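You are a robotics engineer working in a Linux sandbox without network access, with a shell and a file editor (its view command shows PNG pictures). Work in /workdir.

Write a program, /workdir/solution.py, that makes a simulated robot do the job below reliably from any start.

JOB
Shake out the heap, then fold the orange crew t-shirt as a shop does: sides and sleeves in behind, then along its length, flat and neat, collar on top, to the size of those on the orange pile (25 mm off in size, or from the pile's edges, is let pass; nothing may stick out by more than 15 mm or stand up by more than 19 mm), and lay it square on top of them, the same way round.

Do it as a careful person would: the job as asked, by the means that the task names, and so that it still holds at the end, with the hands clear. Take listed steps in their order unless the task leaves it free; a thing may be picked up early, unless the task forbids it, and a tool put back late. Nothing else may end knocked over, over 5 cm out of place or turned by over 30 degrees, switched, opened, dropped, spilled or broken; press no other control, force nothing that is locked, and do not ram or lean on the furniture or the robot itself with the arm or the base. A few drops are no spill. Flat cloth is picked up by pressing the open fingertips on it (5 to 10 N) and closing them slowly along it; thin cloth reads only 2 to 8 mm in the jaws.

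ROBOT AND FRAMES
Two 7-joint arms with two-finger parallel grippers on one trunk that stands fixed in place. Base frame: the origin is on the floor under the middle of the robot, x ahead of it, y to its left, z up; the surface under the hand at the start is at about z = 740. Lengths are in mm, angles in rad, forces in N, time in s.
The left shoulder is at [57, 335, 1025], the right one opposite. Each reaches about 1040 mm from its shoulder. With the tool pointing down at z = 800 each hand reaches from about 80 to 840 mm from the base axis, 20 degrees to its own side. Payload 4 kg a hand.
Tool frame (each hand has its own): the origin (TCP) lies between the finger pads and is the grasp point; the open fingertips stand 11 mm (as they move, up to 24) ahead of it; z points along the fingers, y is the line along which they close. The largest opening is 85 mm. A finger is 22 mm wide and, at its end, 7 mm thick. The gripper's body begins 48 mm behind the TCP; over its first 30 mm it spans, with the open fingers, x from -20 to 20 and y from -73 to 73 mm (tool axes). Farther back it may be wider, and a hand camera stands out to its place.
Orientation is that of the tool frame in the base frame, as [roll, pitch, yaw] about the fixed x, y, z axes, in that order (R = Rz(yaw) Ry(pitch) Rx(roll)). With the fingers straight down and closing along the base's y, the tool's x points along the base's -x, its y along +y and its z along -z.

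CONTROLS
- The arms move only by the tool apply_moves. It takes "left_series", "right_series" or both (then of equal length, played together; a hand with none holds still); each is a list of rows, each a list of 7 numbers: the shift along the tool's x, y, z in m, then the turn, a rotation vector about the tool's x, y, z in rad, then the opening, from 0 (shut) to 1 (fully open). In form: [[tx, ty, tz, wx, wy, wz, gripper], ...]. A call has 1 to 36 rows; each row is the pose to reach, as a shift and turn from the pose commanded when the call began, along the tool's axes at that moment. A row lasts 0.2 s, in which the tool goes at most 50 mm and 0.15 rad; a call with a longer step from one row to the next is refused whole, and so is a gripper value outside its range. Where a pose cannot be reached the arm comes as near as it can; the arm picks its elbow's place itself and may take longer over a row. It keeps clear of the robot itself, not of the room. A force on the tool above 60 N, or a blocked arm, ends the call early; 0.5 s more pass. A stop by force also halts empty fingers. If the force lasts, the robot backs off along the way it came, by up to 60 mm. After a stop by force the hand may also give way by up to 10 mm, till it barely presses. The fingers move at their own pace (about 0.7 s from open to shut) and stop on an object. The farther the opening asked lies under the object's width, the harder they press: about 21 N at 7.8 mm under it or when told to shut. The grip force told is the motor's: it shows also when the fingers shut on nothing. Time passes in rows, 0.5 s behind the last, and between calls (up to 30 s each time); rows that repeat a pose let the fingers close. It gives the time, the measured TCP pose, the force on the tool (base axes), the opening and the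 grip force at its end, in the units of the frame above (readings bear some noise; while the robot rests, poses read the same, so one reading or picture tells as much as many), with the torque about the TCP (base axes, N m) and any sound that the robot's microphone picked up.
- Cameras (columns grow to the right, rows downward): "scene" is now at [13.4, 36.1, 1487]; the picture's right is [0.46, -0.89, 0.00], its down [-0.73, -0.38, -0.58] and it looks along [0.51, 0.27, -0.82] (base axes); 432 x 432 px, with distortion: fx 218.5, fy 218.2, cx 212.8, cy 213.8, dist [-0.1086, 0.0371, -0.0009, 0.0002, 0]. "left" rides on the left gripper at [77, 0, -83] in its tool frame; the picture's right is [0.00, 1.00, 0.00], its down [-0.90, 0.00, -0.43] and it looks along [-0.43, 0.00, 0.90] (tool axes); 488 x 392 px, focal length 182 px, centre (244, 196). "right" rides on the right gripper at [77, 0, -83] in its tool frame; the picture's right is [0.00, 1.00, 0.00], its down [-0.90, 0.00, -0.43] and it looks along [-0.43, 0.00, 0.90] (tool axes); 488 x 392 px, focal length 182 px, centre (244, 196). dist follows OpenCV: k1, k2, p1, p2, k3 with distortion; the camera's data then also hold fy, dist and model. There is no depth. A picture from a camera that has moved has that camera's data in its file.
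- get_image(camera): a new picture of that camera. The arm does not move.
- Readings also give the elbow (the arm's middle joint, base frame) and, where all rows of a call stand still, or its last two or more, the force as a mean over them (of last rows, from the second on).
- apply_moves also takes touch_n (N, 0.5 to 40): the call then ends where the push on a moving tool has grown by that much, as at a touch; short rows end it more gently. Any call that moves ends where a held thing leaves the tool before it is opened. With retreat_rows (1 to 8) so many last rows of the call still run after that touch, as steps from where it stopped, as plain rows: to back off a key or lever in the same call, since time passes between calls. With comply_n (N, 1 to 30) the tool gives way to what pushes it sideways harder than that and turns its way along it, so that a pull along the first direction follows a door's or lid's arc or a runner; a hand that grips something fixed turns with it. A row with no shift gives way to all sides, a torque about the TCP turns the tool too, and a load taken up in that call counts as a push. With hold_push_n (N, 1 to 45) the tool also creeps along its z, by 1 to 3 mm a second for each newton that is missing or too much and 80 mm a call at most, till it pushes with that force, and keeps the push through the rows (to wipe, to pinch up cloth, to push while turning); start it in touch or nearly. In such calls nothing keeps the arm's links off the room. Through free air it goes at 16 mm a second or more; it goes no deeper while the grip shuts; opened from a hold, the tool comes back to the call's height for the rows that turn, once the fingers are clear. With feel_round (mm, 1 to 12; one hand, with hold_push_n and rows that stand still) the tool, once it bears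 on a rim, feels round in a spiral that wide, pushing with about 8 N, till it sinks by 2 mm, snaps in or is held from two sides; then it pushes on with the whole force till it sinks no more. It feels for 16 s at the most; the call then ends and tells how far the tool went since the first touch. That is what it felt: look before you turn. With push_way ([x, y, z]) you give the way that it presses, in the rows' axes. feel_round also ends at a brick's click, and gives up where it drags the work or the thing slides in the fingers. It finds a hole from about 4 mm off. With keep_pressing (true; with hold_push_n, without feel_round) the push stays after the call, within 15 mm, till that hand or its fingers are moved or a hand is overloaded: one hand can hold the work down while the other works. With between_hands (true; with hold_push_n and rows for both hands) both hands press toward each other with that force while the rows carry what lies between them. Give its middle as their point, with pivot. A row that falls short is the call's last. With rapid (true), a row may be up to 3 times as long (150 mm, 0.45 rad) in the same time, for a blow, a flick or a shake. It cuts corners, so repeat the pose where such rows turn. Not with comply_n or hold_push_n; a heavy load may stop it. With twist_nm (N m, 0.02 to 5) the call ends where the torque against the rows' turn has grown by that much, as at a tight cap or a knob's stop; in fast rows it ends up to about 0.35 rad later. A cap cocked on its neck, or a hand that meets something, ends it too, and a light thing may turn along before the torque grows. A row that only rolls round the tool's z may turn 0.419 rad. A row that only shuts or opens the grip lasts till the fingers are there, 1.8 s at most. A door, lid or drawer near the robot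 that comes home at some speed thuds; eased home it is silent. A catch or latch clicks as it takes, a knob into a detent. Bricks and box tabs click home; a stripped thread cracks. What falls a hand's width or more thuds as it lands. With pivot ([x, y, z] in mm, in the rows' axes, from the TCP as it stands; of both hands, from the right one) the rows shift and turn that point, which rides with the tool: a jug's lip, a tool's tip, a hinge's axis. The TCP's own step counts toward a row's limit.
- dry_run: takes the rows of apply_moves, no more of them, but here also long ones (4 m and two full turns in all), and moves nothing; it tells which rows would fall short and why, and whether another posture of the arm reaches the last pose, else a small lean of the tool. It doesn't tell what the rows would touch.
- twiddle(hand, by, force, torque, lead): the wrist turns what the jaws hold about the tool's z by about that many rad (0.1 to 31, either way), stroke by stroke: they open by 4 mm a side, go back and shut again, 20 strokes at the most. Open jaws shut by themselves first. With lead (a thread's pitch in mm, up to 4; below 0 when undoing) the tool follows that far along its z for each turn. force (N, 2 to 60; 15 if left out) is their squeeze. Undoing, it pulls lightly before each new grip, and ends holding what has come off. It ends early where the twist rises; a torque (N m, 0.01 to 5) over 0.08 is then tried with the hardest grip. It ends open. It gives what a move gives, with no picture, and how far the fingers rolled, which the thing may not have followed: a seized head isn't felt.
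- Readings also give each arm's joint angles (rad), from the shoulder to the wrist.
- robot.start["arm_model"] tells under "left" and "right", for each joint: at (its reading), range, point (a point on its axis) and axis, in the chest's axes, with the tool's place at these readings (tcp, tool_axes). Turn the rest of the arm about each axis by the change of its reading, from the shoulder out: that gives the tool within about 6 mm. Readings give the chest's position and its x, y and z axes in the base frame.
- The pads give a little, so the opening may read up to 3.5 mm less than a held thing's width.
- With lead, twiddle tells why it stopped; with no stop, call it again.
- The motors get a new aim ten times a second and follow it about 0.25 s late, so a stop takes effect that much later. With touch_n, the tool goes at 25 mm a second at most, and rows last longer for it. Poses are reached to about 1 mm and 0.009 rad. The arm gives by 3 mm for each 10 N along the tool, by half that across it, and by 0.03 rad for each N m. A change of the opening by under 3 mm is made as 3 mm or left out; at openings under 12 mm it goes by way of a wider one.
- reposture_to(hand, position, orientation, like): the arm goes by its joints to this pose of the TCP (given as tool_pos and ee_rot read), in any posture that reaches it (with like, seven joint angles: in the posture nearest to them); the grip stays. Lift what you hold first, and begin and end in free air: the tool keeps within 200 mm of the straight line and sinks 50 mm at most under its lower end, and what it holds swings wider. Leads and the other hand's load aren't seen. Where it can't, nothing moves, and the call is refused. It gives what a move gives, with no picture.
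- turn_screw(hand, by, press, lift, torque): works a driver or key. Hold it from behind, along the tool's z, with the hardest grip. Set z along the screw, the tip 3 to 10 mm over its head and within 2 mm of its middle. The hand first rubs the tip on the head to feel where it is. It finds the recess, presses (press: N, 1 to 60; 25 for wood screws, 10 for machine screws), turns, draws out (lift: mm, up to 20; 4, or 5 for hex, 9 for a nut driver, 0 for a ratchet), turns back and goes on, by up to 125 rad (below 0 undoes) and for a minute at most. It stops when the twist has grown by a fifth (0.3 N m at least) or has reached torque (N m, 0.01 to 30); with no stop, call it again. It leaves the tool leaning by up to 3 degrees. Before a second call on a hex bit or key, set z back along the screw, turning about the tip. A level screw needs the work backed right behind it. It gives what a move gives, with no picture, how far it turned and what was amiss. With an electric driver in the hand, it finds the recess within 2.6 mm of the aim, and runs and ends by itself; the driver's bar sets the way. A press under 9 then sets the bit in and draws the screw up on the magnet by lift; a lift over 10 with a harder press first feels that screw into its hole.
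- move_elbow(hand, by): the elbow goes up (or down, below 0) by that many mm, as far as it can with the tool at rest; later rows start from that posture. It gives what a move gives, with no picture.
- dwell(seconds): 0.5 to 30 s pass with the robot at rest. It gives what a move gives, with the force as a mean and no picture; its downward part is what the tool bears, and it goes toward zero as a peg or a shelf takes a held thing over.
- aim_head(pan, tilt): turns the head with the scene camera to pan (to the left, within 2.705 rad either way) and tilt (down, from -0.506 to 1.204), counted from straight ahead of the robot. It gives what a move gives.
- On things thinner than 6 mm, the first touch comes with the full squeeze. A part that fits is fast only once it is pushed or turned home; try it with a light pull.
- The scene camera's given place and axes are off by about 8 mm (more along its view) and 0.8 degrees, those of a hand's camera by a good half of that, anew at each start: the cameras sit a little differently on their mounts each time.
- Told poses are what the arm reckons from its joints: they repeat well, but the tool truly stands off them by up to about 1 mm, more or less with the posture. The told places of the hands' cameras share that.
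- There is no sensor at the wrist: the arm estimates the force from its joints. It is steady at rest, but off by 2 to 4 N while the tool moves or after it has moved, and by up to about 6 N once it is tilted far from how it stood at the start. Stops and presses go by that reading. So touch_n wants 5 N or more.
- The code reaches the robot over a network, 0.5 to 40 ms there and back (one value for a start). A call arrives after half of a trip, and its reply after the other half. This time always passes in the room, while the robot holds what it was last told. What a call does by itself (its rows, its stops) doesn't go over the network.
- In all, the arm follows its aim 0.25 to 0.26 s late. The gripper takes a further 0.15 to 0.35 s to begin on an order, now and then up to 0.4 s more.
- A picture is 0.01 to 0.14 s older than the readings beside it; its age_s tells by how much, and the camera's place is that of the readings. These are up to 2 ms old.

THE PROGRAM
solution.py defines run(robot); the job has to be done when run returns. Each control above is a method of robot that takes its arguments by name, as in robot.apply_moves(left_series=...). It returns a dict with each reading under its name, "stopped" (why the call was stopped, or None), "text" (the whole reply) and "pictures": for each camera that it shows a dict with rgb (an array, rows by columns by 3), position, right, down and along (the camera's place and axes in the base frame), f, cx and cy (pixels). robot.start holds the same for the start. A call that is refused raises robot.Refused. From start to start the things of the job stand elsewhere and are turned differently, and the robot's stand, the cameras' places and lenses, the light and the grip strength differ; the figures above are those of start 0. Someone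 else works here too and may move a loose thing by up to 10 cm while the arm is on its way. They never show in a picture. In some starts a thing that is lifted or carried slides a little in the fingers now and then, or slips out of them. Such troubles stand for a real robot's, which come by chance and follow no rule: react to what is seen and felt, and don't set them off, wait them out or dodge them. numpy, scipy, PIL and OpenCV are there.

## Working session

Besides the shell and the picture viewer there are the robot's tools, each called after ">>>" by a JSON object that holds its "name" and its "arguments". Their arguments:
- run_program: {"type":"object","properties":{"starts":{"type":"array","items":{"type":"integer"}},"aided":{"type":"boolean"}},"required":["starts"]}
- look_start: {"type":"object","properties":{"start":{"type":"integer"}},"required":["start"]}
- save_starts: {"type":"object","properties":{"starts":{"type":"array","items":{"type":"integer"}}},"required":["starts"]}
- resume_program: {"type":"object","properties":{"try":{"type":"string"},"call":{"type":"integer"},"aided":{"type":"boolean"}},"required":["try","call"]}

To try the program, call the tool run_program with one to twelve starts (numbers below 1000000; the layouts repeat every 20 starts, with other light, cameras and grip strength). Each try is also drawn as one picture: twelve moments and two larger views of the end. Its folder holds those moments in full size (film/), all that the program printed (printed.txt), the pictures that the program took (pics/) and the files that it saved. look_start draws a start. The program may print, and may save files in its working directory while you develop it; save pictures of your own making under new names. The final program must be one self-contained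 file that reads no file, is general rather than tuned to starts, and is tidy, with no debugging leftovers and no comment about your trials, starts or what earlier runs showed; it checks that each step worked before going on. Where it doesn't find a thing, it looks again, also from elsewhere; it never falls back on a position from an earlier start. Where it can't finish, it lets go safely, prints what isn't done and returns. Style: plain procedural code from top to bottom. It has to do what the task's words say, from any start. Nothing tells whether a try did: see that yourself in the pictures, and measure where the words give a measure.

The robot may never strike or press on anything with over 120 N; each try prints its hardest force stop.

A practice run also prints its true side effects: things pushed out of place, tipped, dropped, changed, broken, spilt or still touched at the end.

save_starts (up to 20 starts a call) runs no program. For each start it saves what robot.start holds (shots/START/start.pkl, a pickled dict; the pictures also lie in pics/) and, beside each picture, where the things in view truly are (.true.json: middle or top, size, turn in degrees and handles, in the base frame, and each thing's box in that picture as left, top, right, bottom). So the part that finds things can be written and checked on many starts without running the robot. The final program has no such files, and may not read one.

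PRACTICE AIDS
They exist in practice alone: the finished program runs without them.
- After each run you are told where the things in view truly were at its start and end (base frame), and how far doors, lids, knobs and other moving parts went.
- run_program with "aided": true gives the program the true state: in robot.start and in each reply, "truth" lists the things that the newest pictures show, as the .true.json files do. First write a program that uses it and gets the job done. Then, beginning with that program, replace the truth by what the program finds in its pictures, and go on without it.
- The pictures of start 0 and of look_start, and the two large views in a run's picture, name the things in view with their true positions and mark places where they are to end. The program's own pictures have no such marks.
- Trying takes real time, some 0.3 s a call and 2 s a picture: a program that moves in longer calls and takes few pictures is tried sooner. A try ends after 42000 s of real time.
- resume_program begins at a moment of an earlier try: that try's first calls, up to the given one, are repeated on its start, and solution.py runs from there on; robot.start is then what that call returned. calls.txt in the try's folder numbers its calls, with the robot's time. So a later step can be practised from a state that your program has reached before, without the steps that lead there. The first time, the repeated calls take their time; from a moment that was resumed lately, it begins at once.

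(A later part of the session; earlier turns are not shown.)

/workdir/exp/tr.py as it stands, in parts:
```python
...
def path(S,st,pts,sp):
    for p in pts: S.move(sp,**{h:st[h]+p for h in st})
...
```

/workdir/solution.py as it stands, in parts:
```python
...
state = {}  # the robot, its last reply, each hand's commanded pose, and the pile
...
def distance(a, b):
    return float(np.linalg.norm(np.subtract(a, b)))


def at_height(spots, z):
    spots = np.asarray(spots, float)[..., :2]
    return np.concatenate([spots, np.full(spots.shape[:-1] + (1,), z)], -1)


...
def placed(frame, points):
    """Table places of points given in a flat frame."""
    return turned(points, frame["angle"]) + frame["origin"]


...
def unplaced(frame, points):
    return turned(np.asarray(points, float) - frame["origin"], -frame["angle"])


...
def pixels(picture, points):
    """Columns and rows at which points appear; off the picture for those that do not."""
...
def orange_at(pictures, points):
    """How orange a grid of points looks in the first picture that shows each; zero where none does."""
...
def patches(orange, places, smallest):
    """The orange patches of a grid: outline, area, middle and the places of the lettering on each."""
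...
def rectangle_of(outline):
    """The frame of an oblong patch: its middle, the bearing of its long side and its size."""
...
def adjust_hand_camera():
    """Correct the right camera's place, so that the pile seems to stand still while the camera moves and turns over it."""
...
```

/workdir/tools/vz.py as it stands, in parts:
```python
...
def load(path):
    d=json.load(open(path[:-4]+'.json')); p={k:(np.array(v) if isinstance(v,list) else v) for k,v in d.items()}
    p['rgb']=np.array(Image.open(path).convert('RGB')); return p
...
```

>>> {"name": "run_program", "arguments": {"starts": [268,269,270,271,272,273,274,275,276,277,278,279], "aided": false}}

```text
start 268: the program ran to its end; ended at 204 s after 128 calls; force stops 0; side effects: none; picture: runs/022_start268/film.png
truly, at the start (base frame, mm): orange crew t-shirt middle [446.0, 253.0, 784.0], its own corners (two of the hem, then the upper outer ends) [[353.0, 245.0, 743.0], [457.0, 271.0, 742.0], [366.0, 128.0, 752.0], [378.0, 312.0, 741.0]], the middle of its top edge [556.0, 221.0, 744.0], 12% lying open
truly, at the end (base frame, mm): orange crew t-shirt middle [649.0, -195.0, 793.0], its own corners (two of the hem, then the upper outer ends) [[735.0, -66.0, 781.0], [819.0, -227.0, 785.0], [762.0, -201.0, 785.0], [731.0, -223.0, 784.0]], the middle of its top edge [833.0, -143.0, 781.0], 29% lying open; folded crew t-shirt middle [684.0, -198.0, 769.0], turned -79.0 degrees; folded crew t-shirt middle [698.0, -184.0, 749.0], turned -82.0 degrees
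The shirt is folded to 352 by 265 mm; the pile measures 353 by 274 mm.
The shirt lies folded on the pile, at most 35 mm beyond its edges and 11 mm uneven.
Not done: it does not lie as square and flat as asked.

start 269: the program ran to its end; ended at 196 s after 121 calls; force stops 0; side effects: none; picture: runs/022_start269/film.png
truly, at the start (base frame, mm): orange crew t-shirt middle [463.0, 207.0, 784.0], its own corners (two of the hem, then the upper outer ends) [[557.0, 215.0, 743.0], [453.0, 189.0, 742.0], [544.0, 333.0, 752.0], [532.0, 148.0, 741.0]], the middle of its top edge [354.0, 239.0, 744.0], 12% lying open
truly, at the end (base frame, mm): orange crew t-shirt middle [586.0, -309.0, 792.0], its own corners (two of the hem, then the upper outer ends) [[683.0, -179.0, 781.0], [744.0, -338.0, 785.0], [674.0, -281.0, 787.0], [610.0, -316.0, 792.0]], the middle of its top edge [771.0, -291.0, 781.0], 28% lying open; folded crew t-shirt middle [619.0, -314.0, 769.0], turned -88.0 degrees; folded crew t-shirt middle [635.0, -308.0, 749.0], turned -90.0 degrees; downspout adapter middle [540.0, -535.0, 761.0], turned -90.0 degrees
The shirt is folded to 351 by 280 mm; the pile measures 354 by 274 mm.
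The shirt lies folded on the pile, at most 28 mm beyond its edges and 10 mm uneven.
Not done: it does not lie as square and flat as asked.

start 270: the program ran to its end; ended at 196 s after 99 calls; force stops 0; side effects: none; picture: runs/022_start270/film.png
truly, at the start (base frame, mm): orange crew t-shirt middle [463.0, 207.0, 784.0], its own corners (two of the hem, then the upper outer ends) [[557.0, 215.0, 743.0], [453.0, 189.0, 742.0], [544.0, 333.0, 752.0], [532.0, 148.0, 741.0]], the middle of its top edge [354.0, 239.0, 744.0], 12% lying open; folded crew t-shirt middle [545.0, -185.0, 769.0], turned -103.0 degrees; folded crew t-shirt middle [560.0, -180.0, 749.0], turned -106.0 degrees
truly, at the end (base frame, mm): orange crew t-shirt middle [464.0, 274.0, 748.0], its own corners (two of the hem, then the upper outer ends) [[816.0, 538.0, 749.0], [371.0, 508.0, 755.0], [316.0, -27.0, 741.0], [372.0, 468.0, 741.0]], the middle of its top edge [268.0, 126.0, 742.0], 54% lying open
Not done: the shirt is not folded and laid on the pile, as the shirt would not lie flat in the time.

start 271: the program ran to its end; ended at 263 s after 159 calls; force stops 0; side effects: none; picture: runs/022_start271/film.png
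truly, at the start (base frame, mm): orange crew t-shirt middle [463.0, 208.0, 784.0], its own corners (two of the hem, then the upper outer ends) [[557.0, 215.0, 743.0], [453.0, 189.0, 742.0], [544.0, 333.0, 752.0], [532.0, 148.0, 741.0]], the middle of its top edge [354.0, 239.0, 744.0], 12% lying open
truly, at the end (base frame, mm): orange crew t-shirt middle [609.0, -318.0, 793.0], its own corners (two of the hem, then the upper outer ends) [[719.0, -284.0, 788.0], [698.0, -379.0, 791.0], [708.0, -312.0, 802.0], [720.0, -319.0, 784.0]], the middle of its top edge [805.0, -336.0, 781.0], 30% lying open; folded crew t-shirt middle [624.0, -318.0, 769.0], turned -92.0 degrees; folded crew t-shirt middle [641.0, -317.0, 749.0], turned -94.0 degrees; downspout adapter middle [540.0, -535.0, 761.0], turned -90.0 degrees; fine screen middle [665.0, -558.0, 784.0], turned -90.0 degrees
The shirt is folded to 348 by 281 mm; the pile measures 352 by 274 mm.
The shirt lies folded on the pile, at most 25 mm beyond its edges and 6 mm uneven.

start 272: the program ran to its end; ended at 196 s after 121 calls; force stops 0; side effects: none; picture: runs/022_start272/film.png
truly, at the start (base frame, mm): orange crew t-shirt middle [463.0, 208.0, 784.0], its own corners (two of the hem, then the upper outer ends) [[557.0, 215.0, 743.0], [453.0, 189.0, 742.0], [544.0, 333.0, 752.0], [532.0, 148.0, 741.0]], the middle of its top edge [354.0, 239.0, 744.0], 12% lying open
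truly, at the end (base frame, mm): orange crew t-shirt middle [723.0, -194.0, 792.0], its own corners (two of the hem, then the upper outer ends) [[850.0, -133.0, 781.0], [831.0, -283.0, 783.0], [807.0, -234.0, 790.0], [818.0, -208.0, 786.0]], the middle of its top edge [908.0, -238.0, 781.0], 30% lying open; folded crew t-shirt middle [746.0, -200.0, 769.0], turned -100.0 degrees; folded crew t-shirt middle [762.0, -199.0, 749.0], turned -102.0 degrees
Once more, as a move was stopped: stopped in row 4 (left hand): the held thing left the tool; the commanded pose is now the measured one
The shirt is folded to 349 by 280 mm; the pile measures 355 by 274 mm.
The shirt lies folded on the pile, at most 18 mm beyond its edges and 8 mm uneven.

start 273: the program ran to its end; ended at 184 s after 114 calls; force stops 0; side effects: none; picture: runs/022_start273/film.png
truly, at the start (base frame, mm): orange crew t-shirt middle [463.0, 208.0, 784.0], its own corners (two of the hem, then the upper outer ends) [[557.0, 215.0, 743.0], [453.0, 189.0, 742.0], [544.0, 333.0, 752.0], [532.0, 148.0, 741.0]], the middle of its top edge [354.0, 239.0, 744.0], 12% lying open
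truly, at the end (base frame, mm): orange crew t-shirt middle [651.0, -321.0, 792.0], its own corners (two of the hem, then the upper outer ends) [[770.0, -236.0, 783.0], [767.0, -397.0, 786.0], [731.0, -306.0, 792.0], [753.0, -306.0, 782.0]], the middle of its top edge [841.0, -289.0, 781.0], 30% lying open; folded crew t-shirt middle [677.0, -324.0, 769.0], turned -83.0 degrees; folded crew t-shirt middle [692.0, -311.0, 749.0], turned -86.0 degrees; downspout adapter middle [540.0, -535.0, 761.0], turned -90.0 degrees; fine screen middle [665.0, -558.0, 784.0], turned -90.0 degrees
The shirt is folded to 362 by 278 mm; the pile measures 356 by 277 mm.
The shirt lies folded on the pile, at most 26 mm beyond its edges and 8 mm uneven.
Not done: it does not lie as square and flat as asked.

start 274: the program ran to its end; ended at 192 s after 123 calls; force stops 0; side effects: none; picture: runs/022_start274/film.png
truly, at the start (base frame, mm): orange crew t-shirt middle [463.0, 207.0, 784.0], its own corners (two of the hem, then the upper outer ends) [[557.0, 215.0, 743.0], [453.0, 189.0, 742.0], [544.0, 333.0, 752.0], [532.0, 148.0, 741.0]], the middle of its top edge [354.0, 239.0, 744.0], 12% lying open; folded crew t-shirt middle [570.0, -188.0, 769.0], turned -100.0 degrees; folded crew t-shirt middle [586.0, -187.0, 749.0], turned -102.0 degrees
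truly, at the end (base frame, mm): orange crew t-shirt middle [540.0, -179.0, 792.0], its own corners (two of the hem, then the upper outer ends) [[672.0, -91.0, 781.0], [669.0, -269.0, 790.0], [607.0, -239.0, 788.0], [575.0, -217.0, 784.0]], the middle of its top edge [726.0, -197.0, 782.0], 29% lying open; folded crew t-shirt middle [570.0, -188.0, 769.0], turned -100.0 degrees; folded crew t-shirt middle [586.0, -187.0, 749.0], turned -102.0 degrees
The shirt is folded to 357 by 283 mm; the pile measures 357 by 276 mm.
The shirt lies folded on the pile, at most 28 mm beyond its edges and 13 mm uneven.
Not done: it does not lie as square and flat as asked.

start 275: the program ran to its end; ended at 202 s after 133 calls; force stops 0; side effects: none; picture: runs/022_start275/film.png
truly, at the start (base frame, mm): orange crew t-shirt middle [446.0, 253.0, 784.0], its own corners (two of the hem, then the upper outer ends) [[353.0, 245.0, 743.0], [457.0, 271.0, 742.0], [366.0, 128.0, 752.0], [378.0, 312.0, 741.0]], the middle of its top edge [556.0, 221.0, 744.0], 12% lying open; folded crew t-shirt middle [530.0, -201.0, 769.0], turned -91.0 degrees; folded crew t-shirt middle [547.0, -200.0, 749.0], turned -94.0 degrees
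truly, at the end (base frame, mm): orange crew t-shirt middle [506.0, -200.0, 792.0], its own corners (two of the hem, then the upper outer ends) [[662.0, -102.0, 784.0], [646.0, -260.0, 781.0], [607.0, -232.0, 789.0], [555.0, -228.0, 784.0]], the middle of its top edge [687.0, -211.0, 781.0], 28% lying open; folded crew t-shirt middle [530.0, -201.0, 769.0], turned -91.0 degrees; folded crew t-shirt middle [547.0, -200.0, 749.0], turned -94.0 degrees
The shirt is folded to 339 by 271 mm; the pile measures 354 by 274 mm.
The shirt lies folded on the pile, at most 15 mm beyond its edges and 10 mm uneven.

start 276: the program ran to its end; ended at 199 s after 123 calls; force stops 0; side effects: none; picture: runs/022_start276/film.png
truly, at the start (base frame, mm): orange crew t-shirt middle [447.0, 253.0, 784.0], its own corners (two of the hem, then the upper outer ends) [[353.0, 245.0, 743.0], [457.0, 271.0, 742.0], [366.0, 128.0, 752.0], [378.0, 312.0, 741.0]], the middle of its top edge [556.0, 221.0, 744.0], 12% lying open
truly, at the end (base frame, mm): orange crew t-shirt middle [530.0, -244.0, 791.0], its own corners (two of the hem, then the upper outer ends) [[678.0, -158.0, 781.0], [638.0, -353.0, 788.0], [610.0, -326.0, 790.0], [588.0, -288.0, 784.0]], the middle of its top edge [721.0, -279.0, 781.0], 31% lying open; folded crew t-shirt middle [555.0, -248.0, 769.0], turned -102.0 degrees; folded crew t-shirt middle [570.0, -244.0, 749.0], turned -105.0 degrees
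The shirt is folded to 350 by 272 mm; the pile measures 355 by 273 mm.
The shirt lies folded on the pile, at most 18 mm beyond its edges and 11 mm uneven.

start 277: the program ran to its end; ended at 197 s after 126 calls; force stops 0; side effects: none; picture: runs/022_start277/film.png
truly, at the start (base frame, mm): orange crew t-shirt middle [447.0, 253.0, 784.0], its own corners (two of the hem, then the upper outer ends) [[353.0, 245.0, 743.0], [457.0, 271.0, 742.0], [366.0, 128.0, 752.0], [378.0, 312.0, 741.0]], the middle of its top edge [556.0, 221.0, 744.0], 12% lying open; folded crew t-shirt middle [576.0, -252.0, 769.0], turned -78.0 degrees; folded crew t-shirt middle [589.0, -239.0, 749.0], turned -81.0 degrees
truly, at the end (base frame, mm): orange crew t-shirt middle [554.0, -256.0, 792.0], its own corners (two of the hem, then the upper outer ends) [[630.0, -141.0, 782.0], [667.0, -356.0, 788.0], [651.0, -238.0, 796.0], [635.0, -283.0, 787.0]], the middle of its top edge [752.0, -207.0, 781.0], 31% lying open; folded crew t-shirt middle [576.0, -252.0, 769.0], turned -78.0 degrees; folded crew t-shirt middle [589.0, -239.0, 749.0], turned -81.0 degrees
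The shirt is folded to 372 by 275 mm; the pile measures 355 by 275 mm.
The shirt lies folded on the pile, at most 23 mm beyond its edges and 13 mm uneven.

start 278: the program ran to its end; ended at 198 s after 128 calls; force stops 0; side effects: none; picture: runs/022_start278/film.png
truly, at the start (base frame, mm): orange crew t-shirt middle [446.0, 253.0, 784.0], its own corners (two of the hem, then the upper outer ends) [[353.0, 245.0, 743.0], [457.0, 271.0, 742.0], [366.0, 128.0, 752.0], [378.0, 312.0, 741.0]], the middle of its top edge [556.0, 221.0, 744.0], 12% lying open; folded crew t-shirt middle [549.0, -217.0, 769.0], turned -83.0 degrees; folded crew t-shirt middle [563.0, -204.0, 749.0], turned -86.0 degrees
truly, at the end (base frame, mm): orange crew t-shirt middle [529.0, -216.0, 792.0], its own corners (two of the hem, then the upper outer ends) [[637.0, -120.0, 784.0], [654.0, -283.0, 783.0], [647.0, -291.0, 792.0], [595.0, -237.0, 790.0]], the middle of its top edge [723.0, -184.0, 781.0], 31% lying open; folded crew t-shirt middle [549.0, -217.0, 769.0], turned -83.0 degrees; folded crew t-shirt middle [563.0, -204.0, 749.0], turned -86.0 degrees
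The shirt is folded to 353 by 277 mm; the pile measures 355 by 274 mm.
The shirt lies folded on the pile, at most 22 mm beyond its edges and 10 mm uneven.

start 279: the program ran to its end; ended at 198 s after 125 calls; force stops 0; side effects: none; picture: runs/022_start279/film.png
truly, at the start (base frame, mm): orange crew t-shirt middle [446.0, 253.0, 784.0], its own corners (two of the hem, then the upper outer ends) [[353.0, 245.0, 743.0], [457.0, 271.0, 742.0], [366.0, 128.0, 752.0], [378.0, 312.0, 741.0]], the middle of its top edge [556.0, 221.0, 744.0], 12% lying open; folded crew t-shirt middle [599.0, -222.0, 769.0], turned -85.0 degrees; folded crew t-shirt middle [614.0, -212.0, 749.0], turned -88.0 degrees
truly, at the end (base frame, mm): orange crew t-shirt middle [569.0, -228.0, 792.0], its own corners (two of the hem, then the upper outer ends) [[714.0, -121.0, 781.0], [650.0, -265.0, 783.0], [659.0, -280.0, 791.0], [678.0, -247.0, 780.0]], the middle of its top edge [764.0, -225.0, 781.0], 31% lying open; folded crew t-shirt middle [599.0, -222.0, 769.0], turned -85.0 degrees; folded crew t-shirt middle [614.0, -212.0, 749.0], turned -88.0 degrees
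The shirt is folded to 355 by 286 mm; the pile measures 353 by 273 mm.
The shirt lies folded on the pile, at most 29 mm beyond its edges and 10 mm uneven.
Not done: it does not lie as square and flat as asked.
```

```bash
cd /workdir; ls runs/022_start268 runs/022_start268/pics runs/022_start268/film; cat tools/final.py; cat tools/truth.py | head -40; tail -5 runs/022_start268/calls.txt
```

```text
runs/022_start268:
calls.txt
film
film.png
pics
printed.txt
solution.py

runs/022_start268/film:
00_0s.png
01_25s.png
02_37s.png
03_57s.png
04_71s.png
05_76s.png
06_91s.png
07_102s.png
08_122s.png
09_150s.png
10_170s.png
11_204s.png

runs/022_start268/pics:
000_left.json
000_left.png
000_right.json
000_right.png
000_scene.json
000_scene.png
005_right.json
005_right.png
007_right.json
007_right.png
009_right.json
009_right.png
011_right.json
011_right.png
014_right.json
014_right.png
016_right.json
016_right.png
018_left.json
018_left.png
019_right.json
019_right.png
029_scene.json
029_scene.png
031_left.json
031_left.png
042_scene.json
042_scene.png
050_left.json
050_left.png
051_scene.json
051_scene.png
052_scene.json
052_scene.png
058_scene.json
058_scene.png
060_scene.json
060_scene.png
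061_scene.json
061_scene.png
063_scene.json
063_scene.png
065_scene.json
065_scene.png
070_left.json
070_left.png
071_right.json
071_right.png
076_scene.json
076_scene.png
078_scene.json
078_scene.png
083_left.json
083_left.png
084_right.json
084_right.png
090_scene.json
090_scene.png
092_scene.json
092_scene.png
096_right.json
096_right.png
099_right.json
099_right.png
111_scene.json
111_scene.png
116_scene.json
116_scene.png
121_right.json
121_right.png
123_right.json
123_right.png
130_right.json
130_right.png
132_right.json
132_right.png
139_right.json
139_right.png
141_right.json
141_right.png
148_right.json
148_right.png
150_right.json
150_right.png
152_right.json
152_right.png
"""final.py DIRS: final extents (scale-corrected, in the true frame of the pile) and what led to them"""
import sys,re,glob,json,os,cv2,numpy as np
ds=[os.path.abspath(d) for d in sys.argv[1:]]; os.chdir('/tmp/w1'); sys.path[:0]=['/workdir','/workdir/tools']
import solution as S, fitv
from stage import pics
S.GRID2=np.stack(np.meshgrid(np.arange(250,1050,1.0),np.arange(-600,100,1.0),indexing='ij'),-1)
def outline(f,z,near):
    p=fitv.load(f,'right'); F=S.patches(S.orange_at([p],S.at_height(S.GRID2,z)),S.GRID2,40000)
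    return min(F,key=lambda q:S.distance(q['middle'],near))['outline']
R=[]
for d in ds:
    L=open(d+'/log.txt').read()
    if ' END ' not in L: continue
    P=pics(d)
    v=list(map(float,re.findall(r' pile \{origin=\[(.*?),(.*?)\] angle=(\S+) size=\[(.*?),(.*?)\]',L)[-1]))
    bare=[f for f,w,l in P if w.startswith('picture_from_above<find')][-1]; last=[f for f,w,l in P if w.startswith('picture_from_above<over')][-1]
    fr=S.rectangle_of(outline(bare,772,v[:2])); s=np.mean(fr['size']/[352,273])
    o=S.unplaced(fr,outline(last,786,v[:2]))/s
    near=-np.median(o[(o[:,0]<-120)&(np.abs(o[:,1])<95),0]); nearx=-o[:,0].min(); far=o[:,0].max()
    sd=lambda sg,a,b: np.median(sg*o[(o[:,0]>a)&(o[:,0]<b)&(sg*o[:,1]>0),1])
    l=[l for f,w,l in P if f==last][0]; neck=None
    B=re.search(r'centre=\[([-\d.]+),([-\d.]+),769\] size=\[286,372,20\] yaw=([-\d.]+)',l)
    if B:
        b=np.array(B.groups(),float); T={'origin':b[:2],'angle':np.radians(b[2]+90)}
        neck=S.unplaced(T,eval(re.search(r'neck=(\[.*?\])',l)[1])[:2])
    pk=re.findall(r' packet \[(\S+),(\S+)\] \[(\S+),(\S+)\] \{left=(\S+) right=(\S+)\} (\S+)',L)[-1]; pk=np.array(pk,float)
    T=L[L.rfind(' packet '):]
    w=re.findall(r'<lift_onto_pile|lift_onto_pile<',T) and re.search(r'\. lift_onto_pile<.*?\| l .*? w(\S+) .*?\| r .*? w(\S+) ',T).groups()
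    n=len(re.findall(' askew ',T)); npin=len(re.findall(r' pinch \{',T)); dr=re.findall(r' drag (\S+)',T)[0]
    print('%s/%s s %.3f Lt %3.0f Wt %3.0f | near %3.0f max %3.0f far %3.0f neck %4.0f L %3.0f gain %3.0f | left %3.0f %3.0f max %3.0f right %3.0f %3.0f max %3.0f W %3.0f gain %3.0f| w %s lays %d pinches %d drag %s'%(d[-12:-9],d[-3:],s,pk[6]/s,(pk[3]-pk[2])/s,near,nearx,far,neck[0] if neck is not None else 0,near+(neck[0]+17 if neck is not None else far),near+(neck[0]+17 if neck is not None else far)-pk[6]/s,
      sd(1,-140,-60),sd(1,60,130),o[:,1].max(),sd(-1,-140,-60),sd(-1,60,130),-o[:,1].min(),sd(1,60,130)+sd(-1,60,130),sd(1,60,130)+sd(-1,60,130)-(pk[3]-pk[2])/s,w,n,npin,dr))
"""truth.py DIRS: true end state in the frame of the pile's top shirt (aided runs)"""
import sys,re,numpy as np
for d in sys.argv[1:]:
    L=open(d+'/log.txt').read().split('\n')
    T=[l for l in L if 'top_z=' in l and 'size=[286' in l and 'corners' in l]
    E=[l for l in L if ' END ' in l]
    if not T or not E: print(d[-3:],'no end'); continue
    l=T[-1]
    g=lambda k:np.array(eval(re.search(r'[{ ]'+k+r'=(\[\[.*?\]\]|\[.*?\]|[-\d.]+)',l).group(1)),float)
    b=np.array(re.search(r'centre=\[([-\d.]+),([-\d.]+),[-\d.]+\] size=\[286,372,20\] yaw=([-\d.]+)',l).groups(),float)
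    a=np.radians(b[2]+90); R=np.array([[np.cos(a),-np.sin(a)],[np.sin(a),np.cos(a)]])
    f=lambda p:((p[...,:2]-b[:2])@R).round().astype(int).tolist()
    P=[x for x in L if ' packet ' in x]
    tops=[int(x) for x in re.findall(r'[{ ]top_z=(\d+)','\n'.join(T))]
    print(d[-3:],'L',P[-1].split()[-1] if P else '', 'top',list(dict.fromkeys(tops[-8:])),'c',f(g('centre')),'neck',f(g('neck')),'corners',f(g('corners')),'own',f(g('own_corners')),E[-1].split(' ',1)[1])
124 200.0 s get_image
125 201.7 s apply_moves
126 201.7 s get_image
127 203.6 s apply_moves
128 203.6 s get_image
```

```bash
cd /workdir; mkdir -p /tmp/w1; cat > tools/end22.py <<'E'
import sys,re,glob,json,os,cv2,numpy as np
os.chdir('/tmp/w1'); sys.path[:0]=['/workdir/old/b022','/workdir/tools']
import solution as S, fitv
TR={268:((649,-195),(833,-143),(684,-198,-79),(698,-184,-82)),269:((586,-309),(771,-291),(619,-314,-88),(635,-308,-90)),271:((609,-318),(805,-336),(624,-318,-92),(641,-317,-94)),
272:((723,-194),(908,-238),(746,-200,-100),(762,-199,-102)),273:((651,-321),(841,-289),(677,-324,-83),(692,-311,-86)),274:((540,-179),(726,-197),(570,-188,-100),(586,-187,-102)),
275:((506,-200),(687,-211),(530,-201,-91),(547,-200,-94)),276:((530,-244),(721,-279),(555,-248,-102),(570,-244,-105)),277:((554,-256),(752,-207),(576,-252,-78),(589,-239,-81)),
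278:((529,-216),(723,-184),(549,-217,-83),(563,-204,-86)),279:((569,-228),(764,-225),(599,-222,-85),(614,-212,-88))}
G=np.stack(np.meshgrid(np.arange(250,1050,1.0),np.arange(-600,100,1.0),indexing='ij'),-1)
def outline(p,z,near):
    F=S.patches(S.orange_at([p],S.at_height(G,z)),G,40000)
    return min(F,key=lambda q:S.distance(q['middle'],near))['outline']
ims=[]
for k,(c,neck,top,low) in TR.items():
    d='/workdir/runs/022_start%d'%k; R=sorted(glob.glob(d+'/pics/*_right.png'))[1:]
    T={'origin':np.array(top[:2],float),'angle':np.radians(top[2]+90)}
    # replay calibration
    P=[fitv.load(f,'right') for f in R]
    n=next(i for i in range(len(P)) if abs(np.arctan2(P[i]['right'][0],-P[i]['right'][1])-1.3)<.1)
    S.state['pile']=S.rectangle_of(outline(P[n-3],772,top[:2])); S.state['correction']=np.zeros(3)
    it=iter(P[n-2:n+1]); S.picture_from_above=lambda *a: next(it); S.adjust_hand_camera(); cor=S.state['correction']
    fix=lambda p:{**p,'position':p['position']+cor}
    sc=sorted(glob.glob(d+'/pics/*_scene.png'))
    # the last bare picture of the pile
    cand=[i for i in range(n+1,len(P)) if abs(P[i]['position'][2]-1230)<8 and P[i]['position'][1]>20]
    bare=P[cand[-1]-1]; fr=S.rectangle_of(outline(fix(bare),772,top[:2])); last=fix(P[-1])
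    o=S.unplaced(T,outline(last,786,top[:2])); b=S.unplaced(T,outline(fix(bare),772,top[:2]))
    near=np.median(o[(o[:,0]<-120)&(np.abs(o[:,1])<95),0])
    sd=lambda sg,a,b_: np.median(o[(o[:,0]>a)&(o[:,0]<b_)&(sg*o[:,1]>0),1])
    print(k,'cor',cor.round(1),'pile seen',S.unplaced(T,fr['origin']).round(0),'%.3f'%(fr['angle']-T['angle']),'bare x %.0f %.0f y %.0f %.0f'%(b[:,0].min(),b[:,0].max(),b[:,1].min(),b[:,1].max()),
      '| c',S.unplaced(T,c).round(),'neck',S.unplaced(T,neck).round(),'| near %.0f min %.0f far %.0f | left %.0f %.0f max %.0f right %.0f %.0f min %.0f'%(near,o[:,0].min(),o[:,0].max(),sd(1,-150,-60),sd(1,60,130),o[:,1].max(),sd(-1,-150,-60),sd(-1,60,130),o[:,1].min()))
    L=np.stack(np.meshgrid(np.arange(240,-240,-1.0),np.arange(200,-200,-1.0),indexing='ij'),-1)
    im=cv2.remap(last['rgb'],*S.pixels(last,S.at_height(S.placed(T,L),786)),cv2.INTER_CUBIC)[...,::-1].copy()
    px=lambda q:np.round(np.c_[200-q[:,1],240-q[:,0]]).astype(np.int32)
    cv2.polylines(im,[px(np.array([[186,143],[186,-143],[-186,-143],[-186,143]]))],True,(0,255,0),1)
    cv2.polylines(im,[px(b)],True,(255,0,0),1); cv2.putText(im,str(k),(2,16),0,.6,(255,255,255),2); ims.append(im)
ims.append(np.zeros_like(ims[0]))
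cv2.imwrite('/workdir/view/end22.png',np.vstack([np.hstack(ims[i:i+4]) for i in (0,4,8)]))
E
python3 tools/end22.py
```

```text
268 cor [ 1.8 -0.4  0.8] pile seen [-1.  1.] -0.009 bare x -179 176 y -141 142 | c [-34.  10.] neck [157.  26.] | near -200 min -212 far 184 | left 136 155 max 156 right -132 -142 min -143
269 cor [-2.5 -3.4  2.2] pile seen [-3.  1.] 0.012 bare x -181 175 y -139 144 | c [-33.   6.] neck [153.  18.] | near -200 min -211 far 184 | left 136 151 max 152 right -139 -132 min -140
271 cor [ 1.1 -8.   5.2] pile seen [-5. -0.] -0.004 bare x -182 172 y -141 141 | c [-15.  -1.] neck [182. -12.] | near -190 min -191 far 198 | left 135 141 max 143 right -144 -154 min -155
272 cor [-7.3 -7.8  2.3] pile seen [-3. -2.] 0.006 bare x -181 175 y -142 141 | c [-24.   2.] neck [166.  -9.] | near -197 min -199 far 187 | left 135 142 max 144 right -144 -149 min -152
273 cor [0.4 5.2 8.2] pile seen [-2.  1.] -0.013 bare x -181 176 y -142 144 | c [-25.   6.] neck [167.  15.] | near -199 min -204 far 188 | left 140 162 max 164 right -139 -136 min -141
274 cor [-3.4 -1.6  8.8] pile seen [-1.  1.] -0.004 bare x -180 177 y -141 143 | c [-31.   4.] neck [155.  18.] | near -197 min -208 far 182 | left 140 149 max 150 right -139 -136 min -140
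275 cor [ 2.4 -8.2  7.1] pile seen [-3. -1.] -0.005 bare x -181 174 y -141 141 | c [-24.   1.] neck [157.  -7.] | near -192 min -194 far 172 | left 137 146 max 147 right -137 -149 min -150
276 cor [-1.7 -3.   8.2] pile seen [-2.  2.] -0.008 bare x -180 176 y -140 143 | c [-25.  -1.] neck [169.   4.] | near -195 min -197 far 189 | left 140 138 max 154 right -144 -152 min -155
277 cor [-3.  -1.4  5.9] pile seen [-2. -1.] -0.008 bare x -180 175 y -142 140 | c [-22.   1.] neck [182.   7.] | near -195 min -199 far 200 | left 136 139 max 142 right -146 -151 min -156
278 cor [-0.7 -1.1  5.6] pile seen [-4. -0.] -0.010 bare x -182 174 y -142 141 | c [-20.   3.] neck [177.  12.] | near -190 min -196 far 196 | left 144 147 max 149 right -143 -147 min -148
279 cor [-0.3 -5.2  0.8] pile seen [-3. -0.] -0.007 bare x -181 175 y -141 141 | c [-30.  -3.] neck [164. -17.] | near -201 min -209 far 190 | left 134 138 max 140 right -146 -156 min -158
```

View /workdir/view/end22.png

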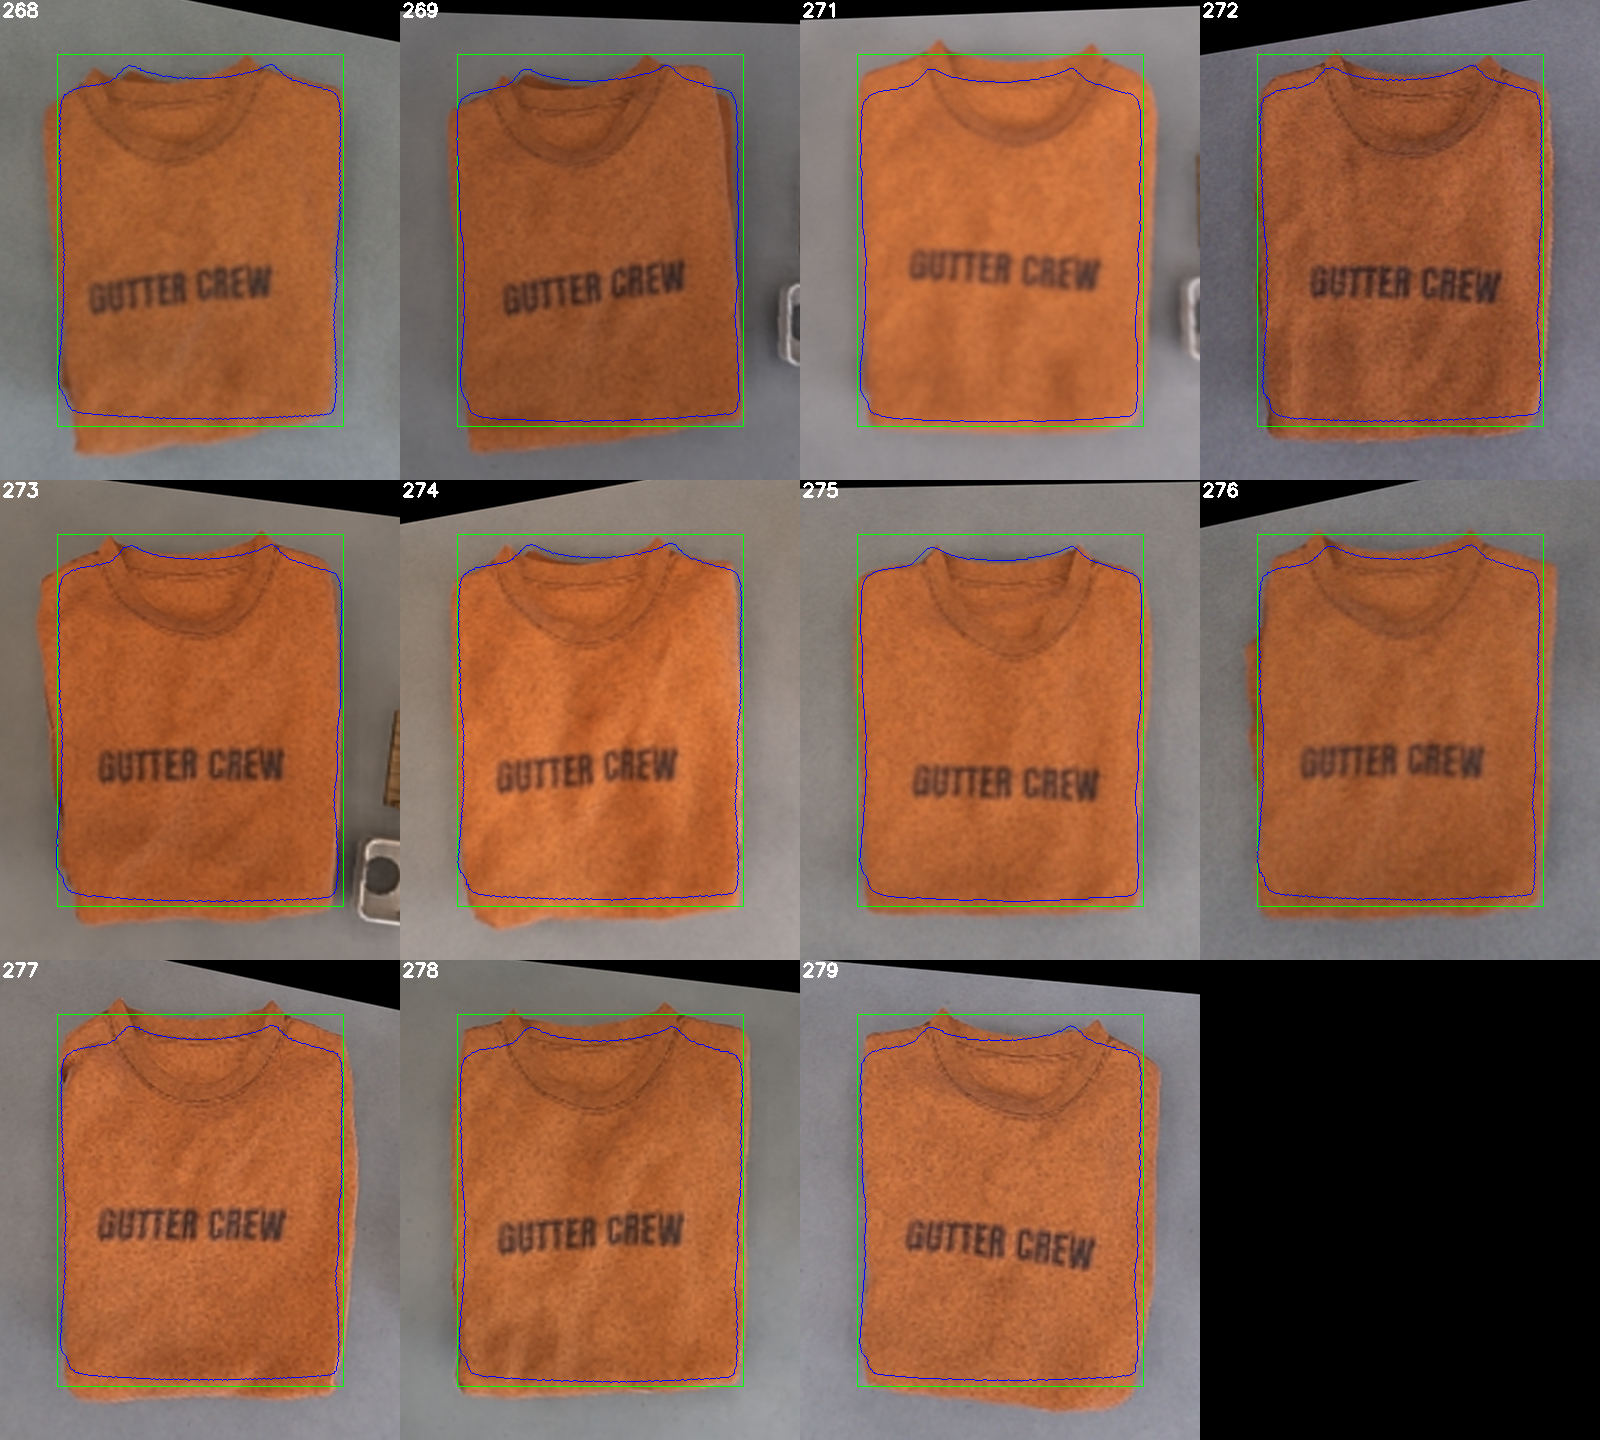

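View /workdir/runs/022_start270/film.png

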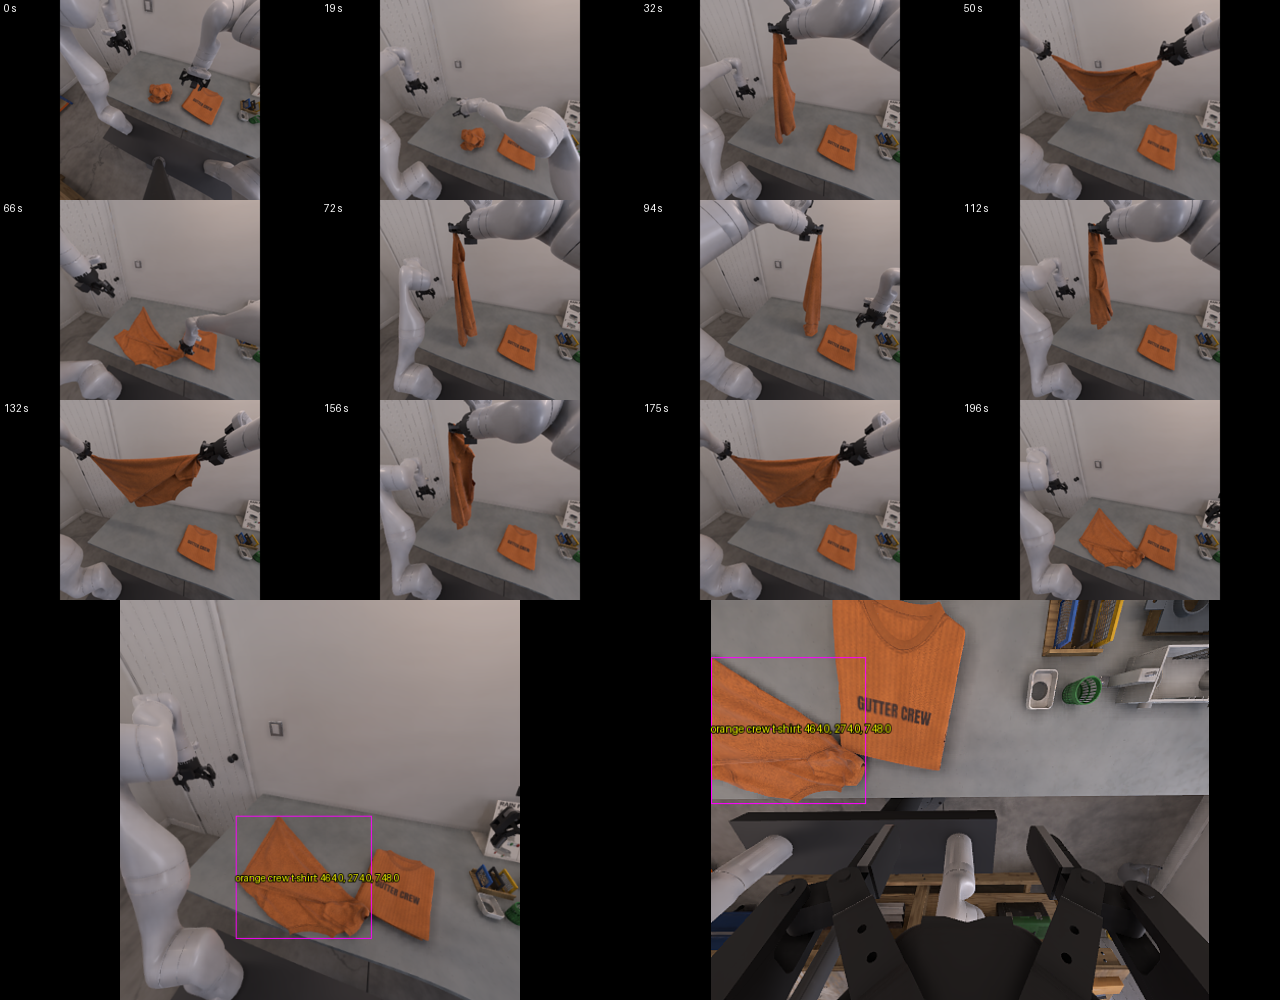

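```bash
cd /workdir; for k in 270 271 269; do ls runs/022_start$k/pics/*.png | xargs -n1 basename | sed 's/.png//' | tr '\n' ' '; echo; done; python3 - <<'E'
import cv2,glob,numpy as np
rows=[]
for k in (269,270,271):
    F=sorted(glob.glob('runs/022_start%d/pics/*.png'%k))
    F=[f for f in F if int(f.split('/')[-1][:3])>=18][:12]
    ims=[]
    for f in F:
        im=cv2.imread(f)
        im=im[40:340,60:360] if 'scene' in f else cv2.resize(im[:300,60:420],(300,300))
        im=im.copy(); cv2.putText(im,'%d %s'%(k,f.split('/')[-1][:-4]),(2,14),0,.5,(255,255,0),1); ims.append(im)
    rows+=[np.hstack(ims[:6]),np.hstack(ims[6:12])]
cv2.imwrite('view/s22.png',np.vstack(rows))
E
```

```text
000_left 000_right 000_scene 005_right 007_right 009_right 011_right 014_right 016_right 018_left 019_right 029_scene 031_left 042_scene 050_left 051_scene 055_scene 057_left 068_scene 070_right 078_scene 080_left 090_scene 097_left 102_scene 104_left 114_scene 121_left 
000_left 000_right 000_scene 005_right 007_right 009_right 011_right 014_right 016_right 019_left 020_right 029_scene 031_left 042_scene 050_left 051_scene 055_scene 057_left 068_scene 070_right 078_scene 080_left 090_scene 097_left 098_scene 102_scene 107_scene 109_scene 110_scene 112_scene 114_scene 118_left 119_right 124_scene 126_scene 130_left 131_right 139_scene 141_scene 145_right 147_right 153_scene 158_scene 162_right 164_right 171_right 173_right 180_right 182_right 184_right 
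000_left 000_right 000_scene 005_right 007_right 009_right 011_right 014_right 016_right 019_left 020_right 029_scene 031_left 042_scene 050_left 051_scene 052_scene 058_scene 060_scene 061_scene 063_scene 068_left 069_right 074_scene 076_scene 078_scene 083_left 084_right 090_scene 092_scene 096_right 099_right 105_scene 110_scene 115_right 117_right 123_right 125_right 131_right 133_right 139_right 141_right 143_right 
```

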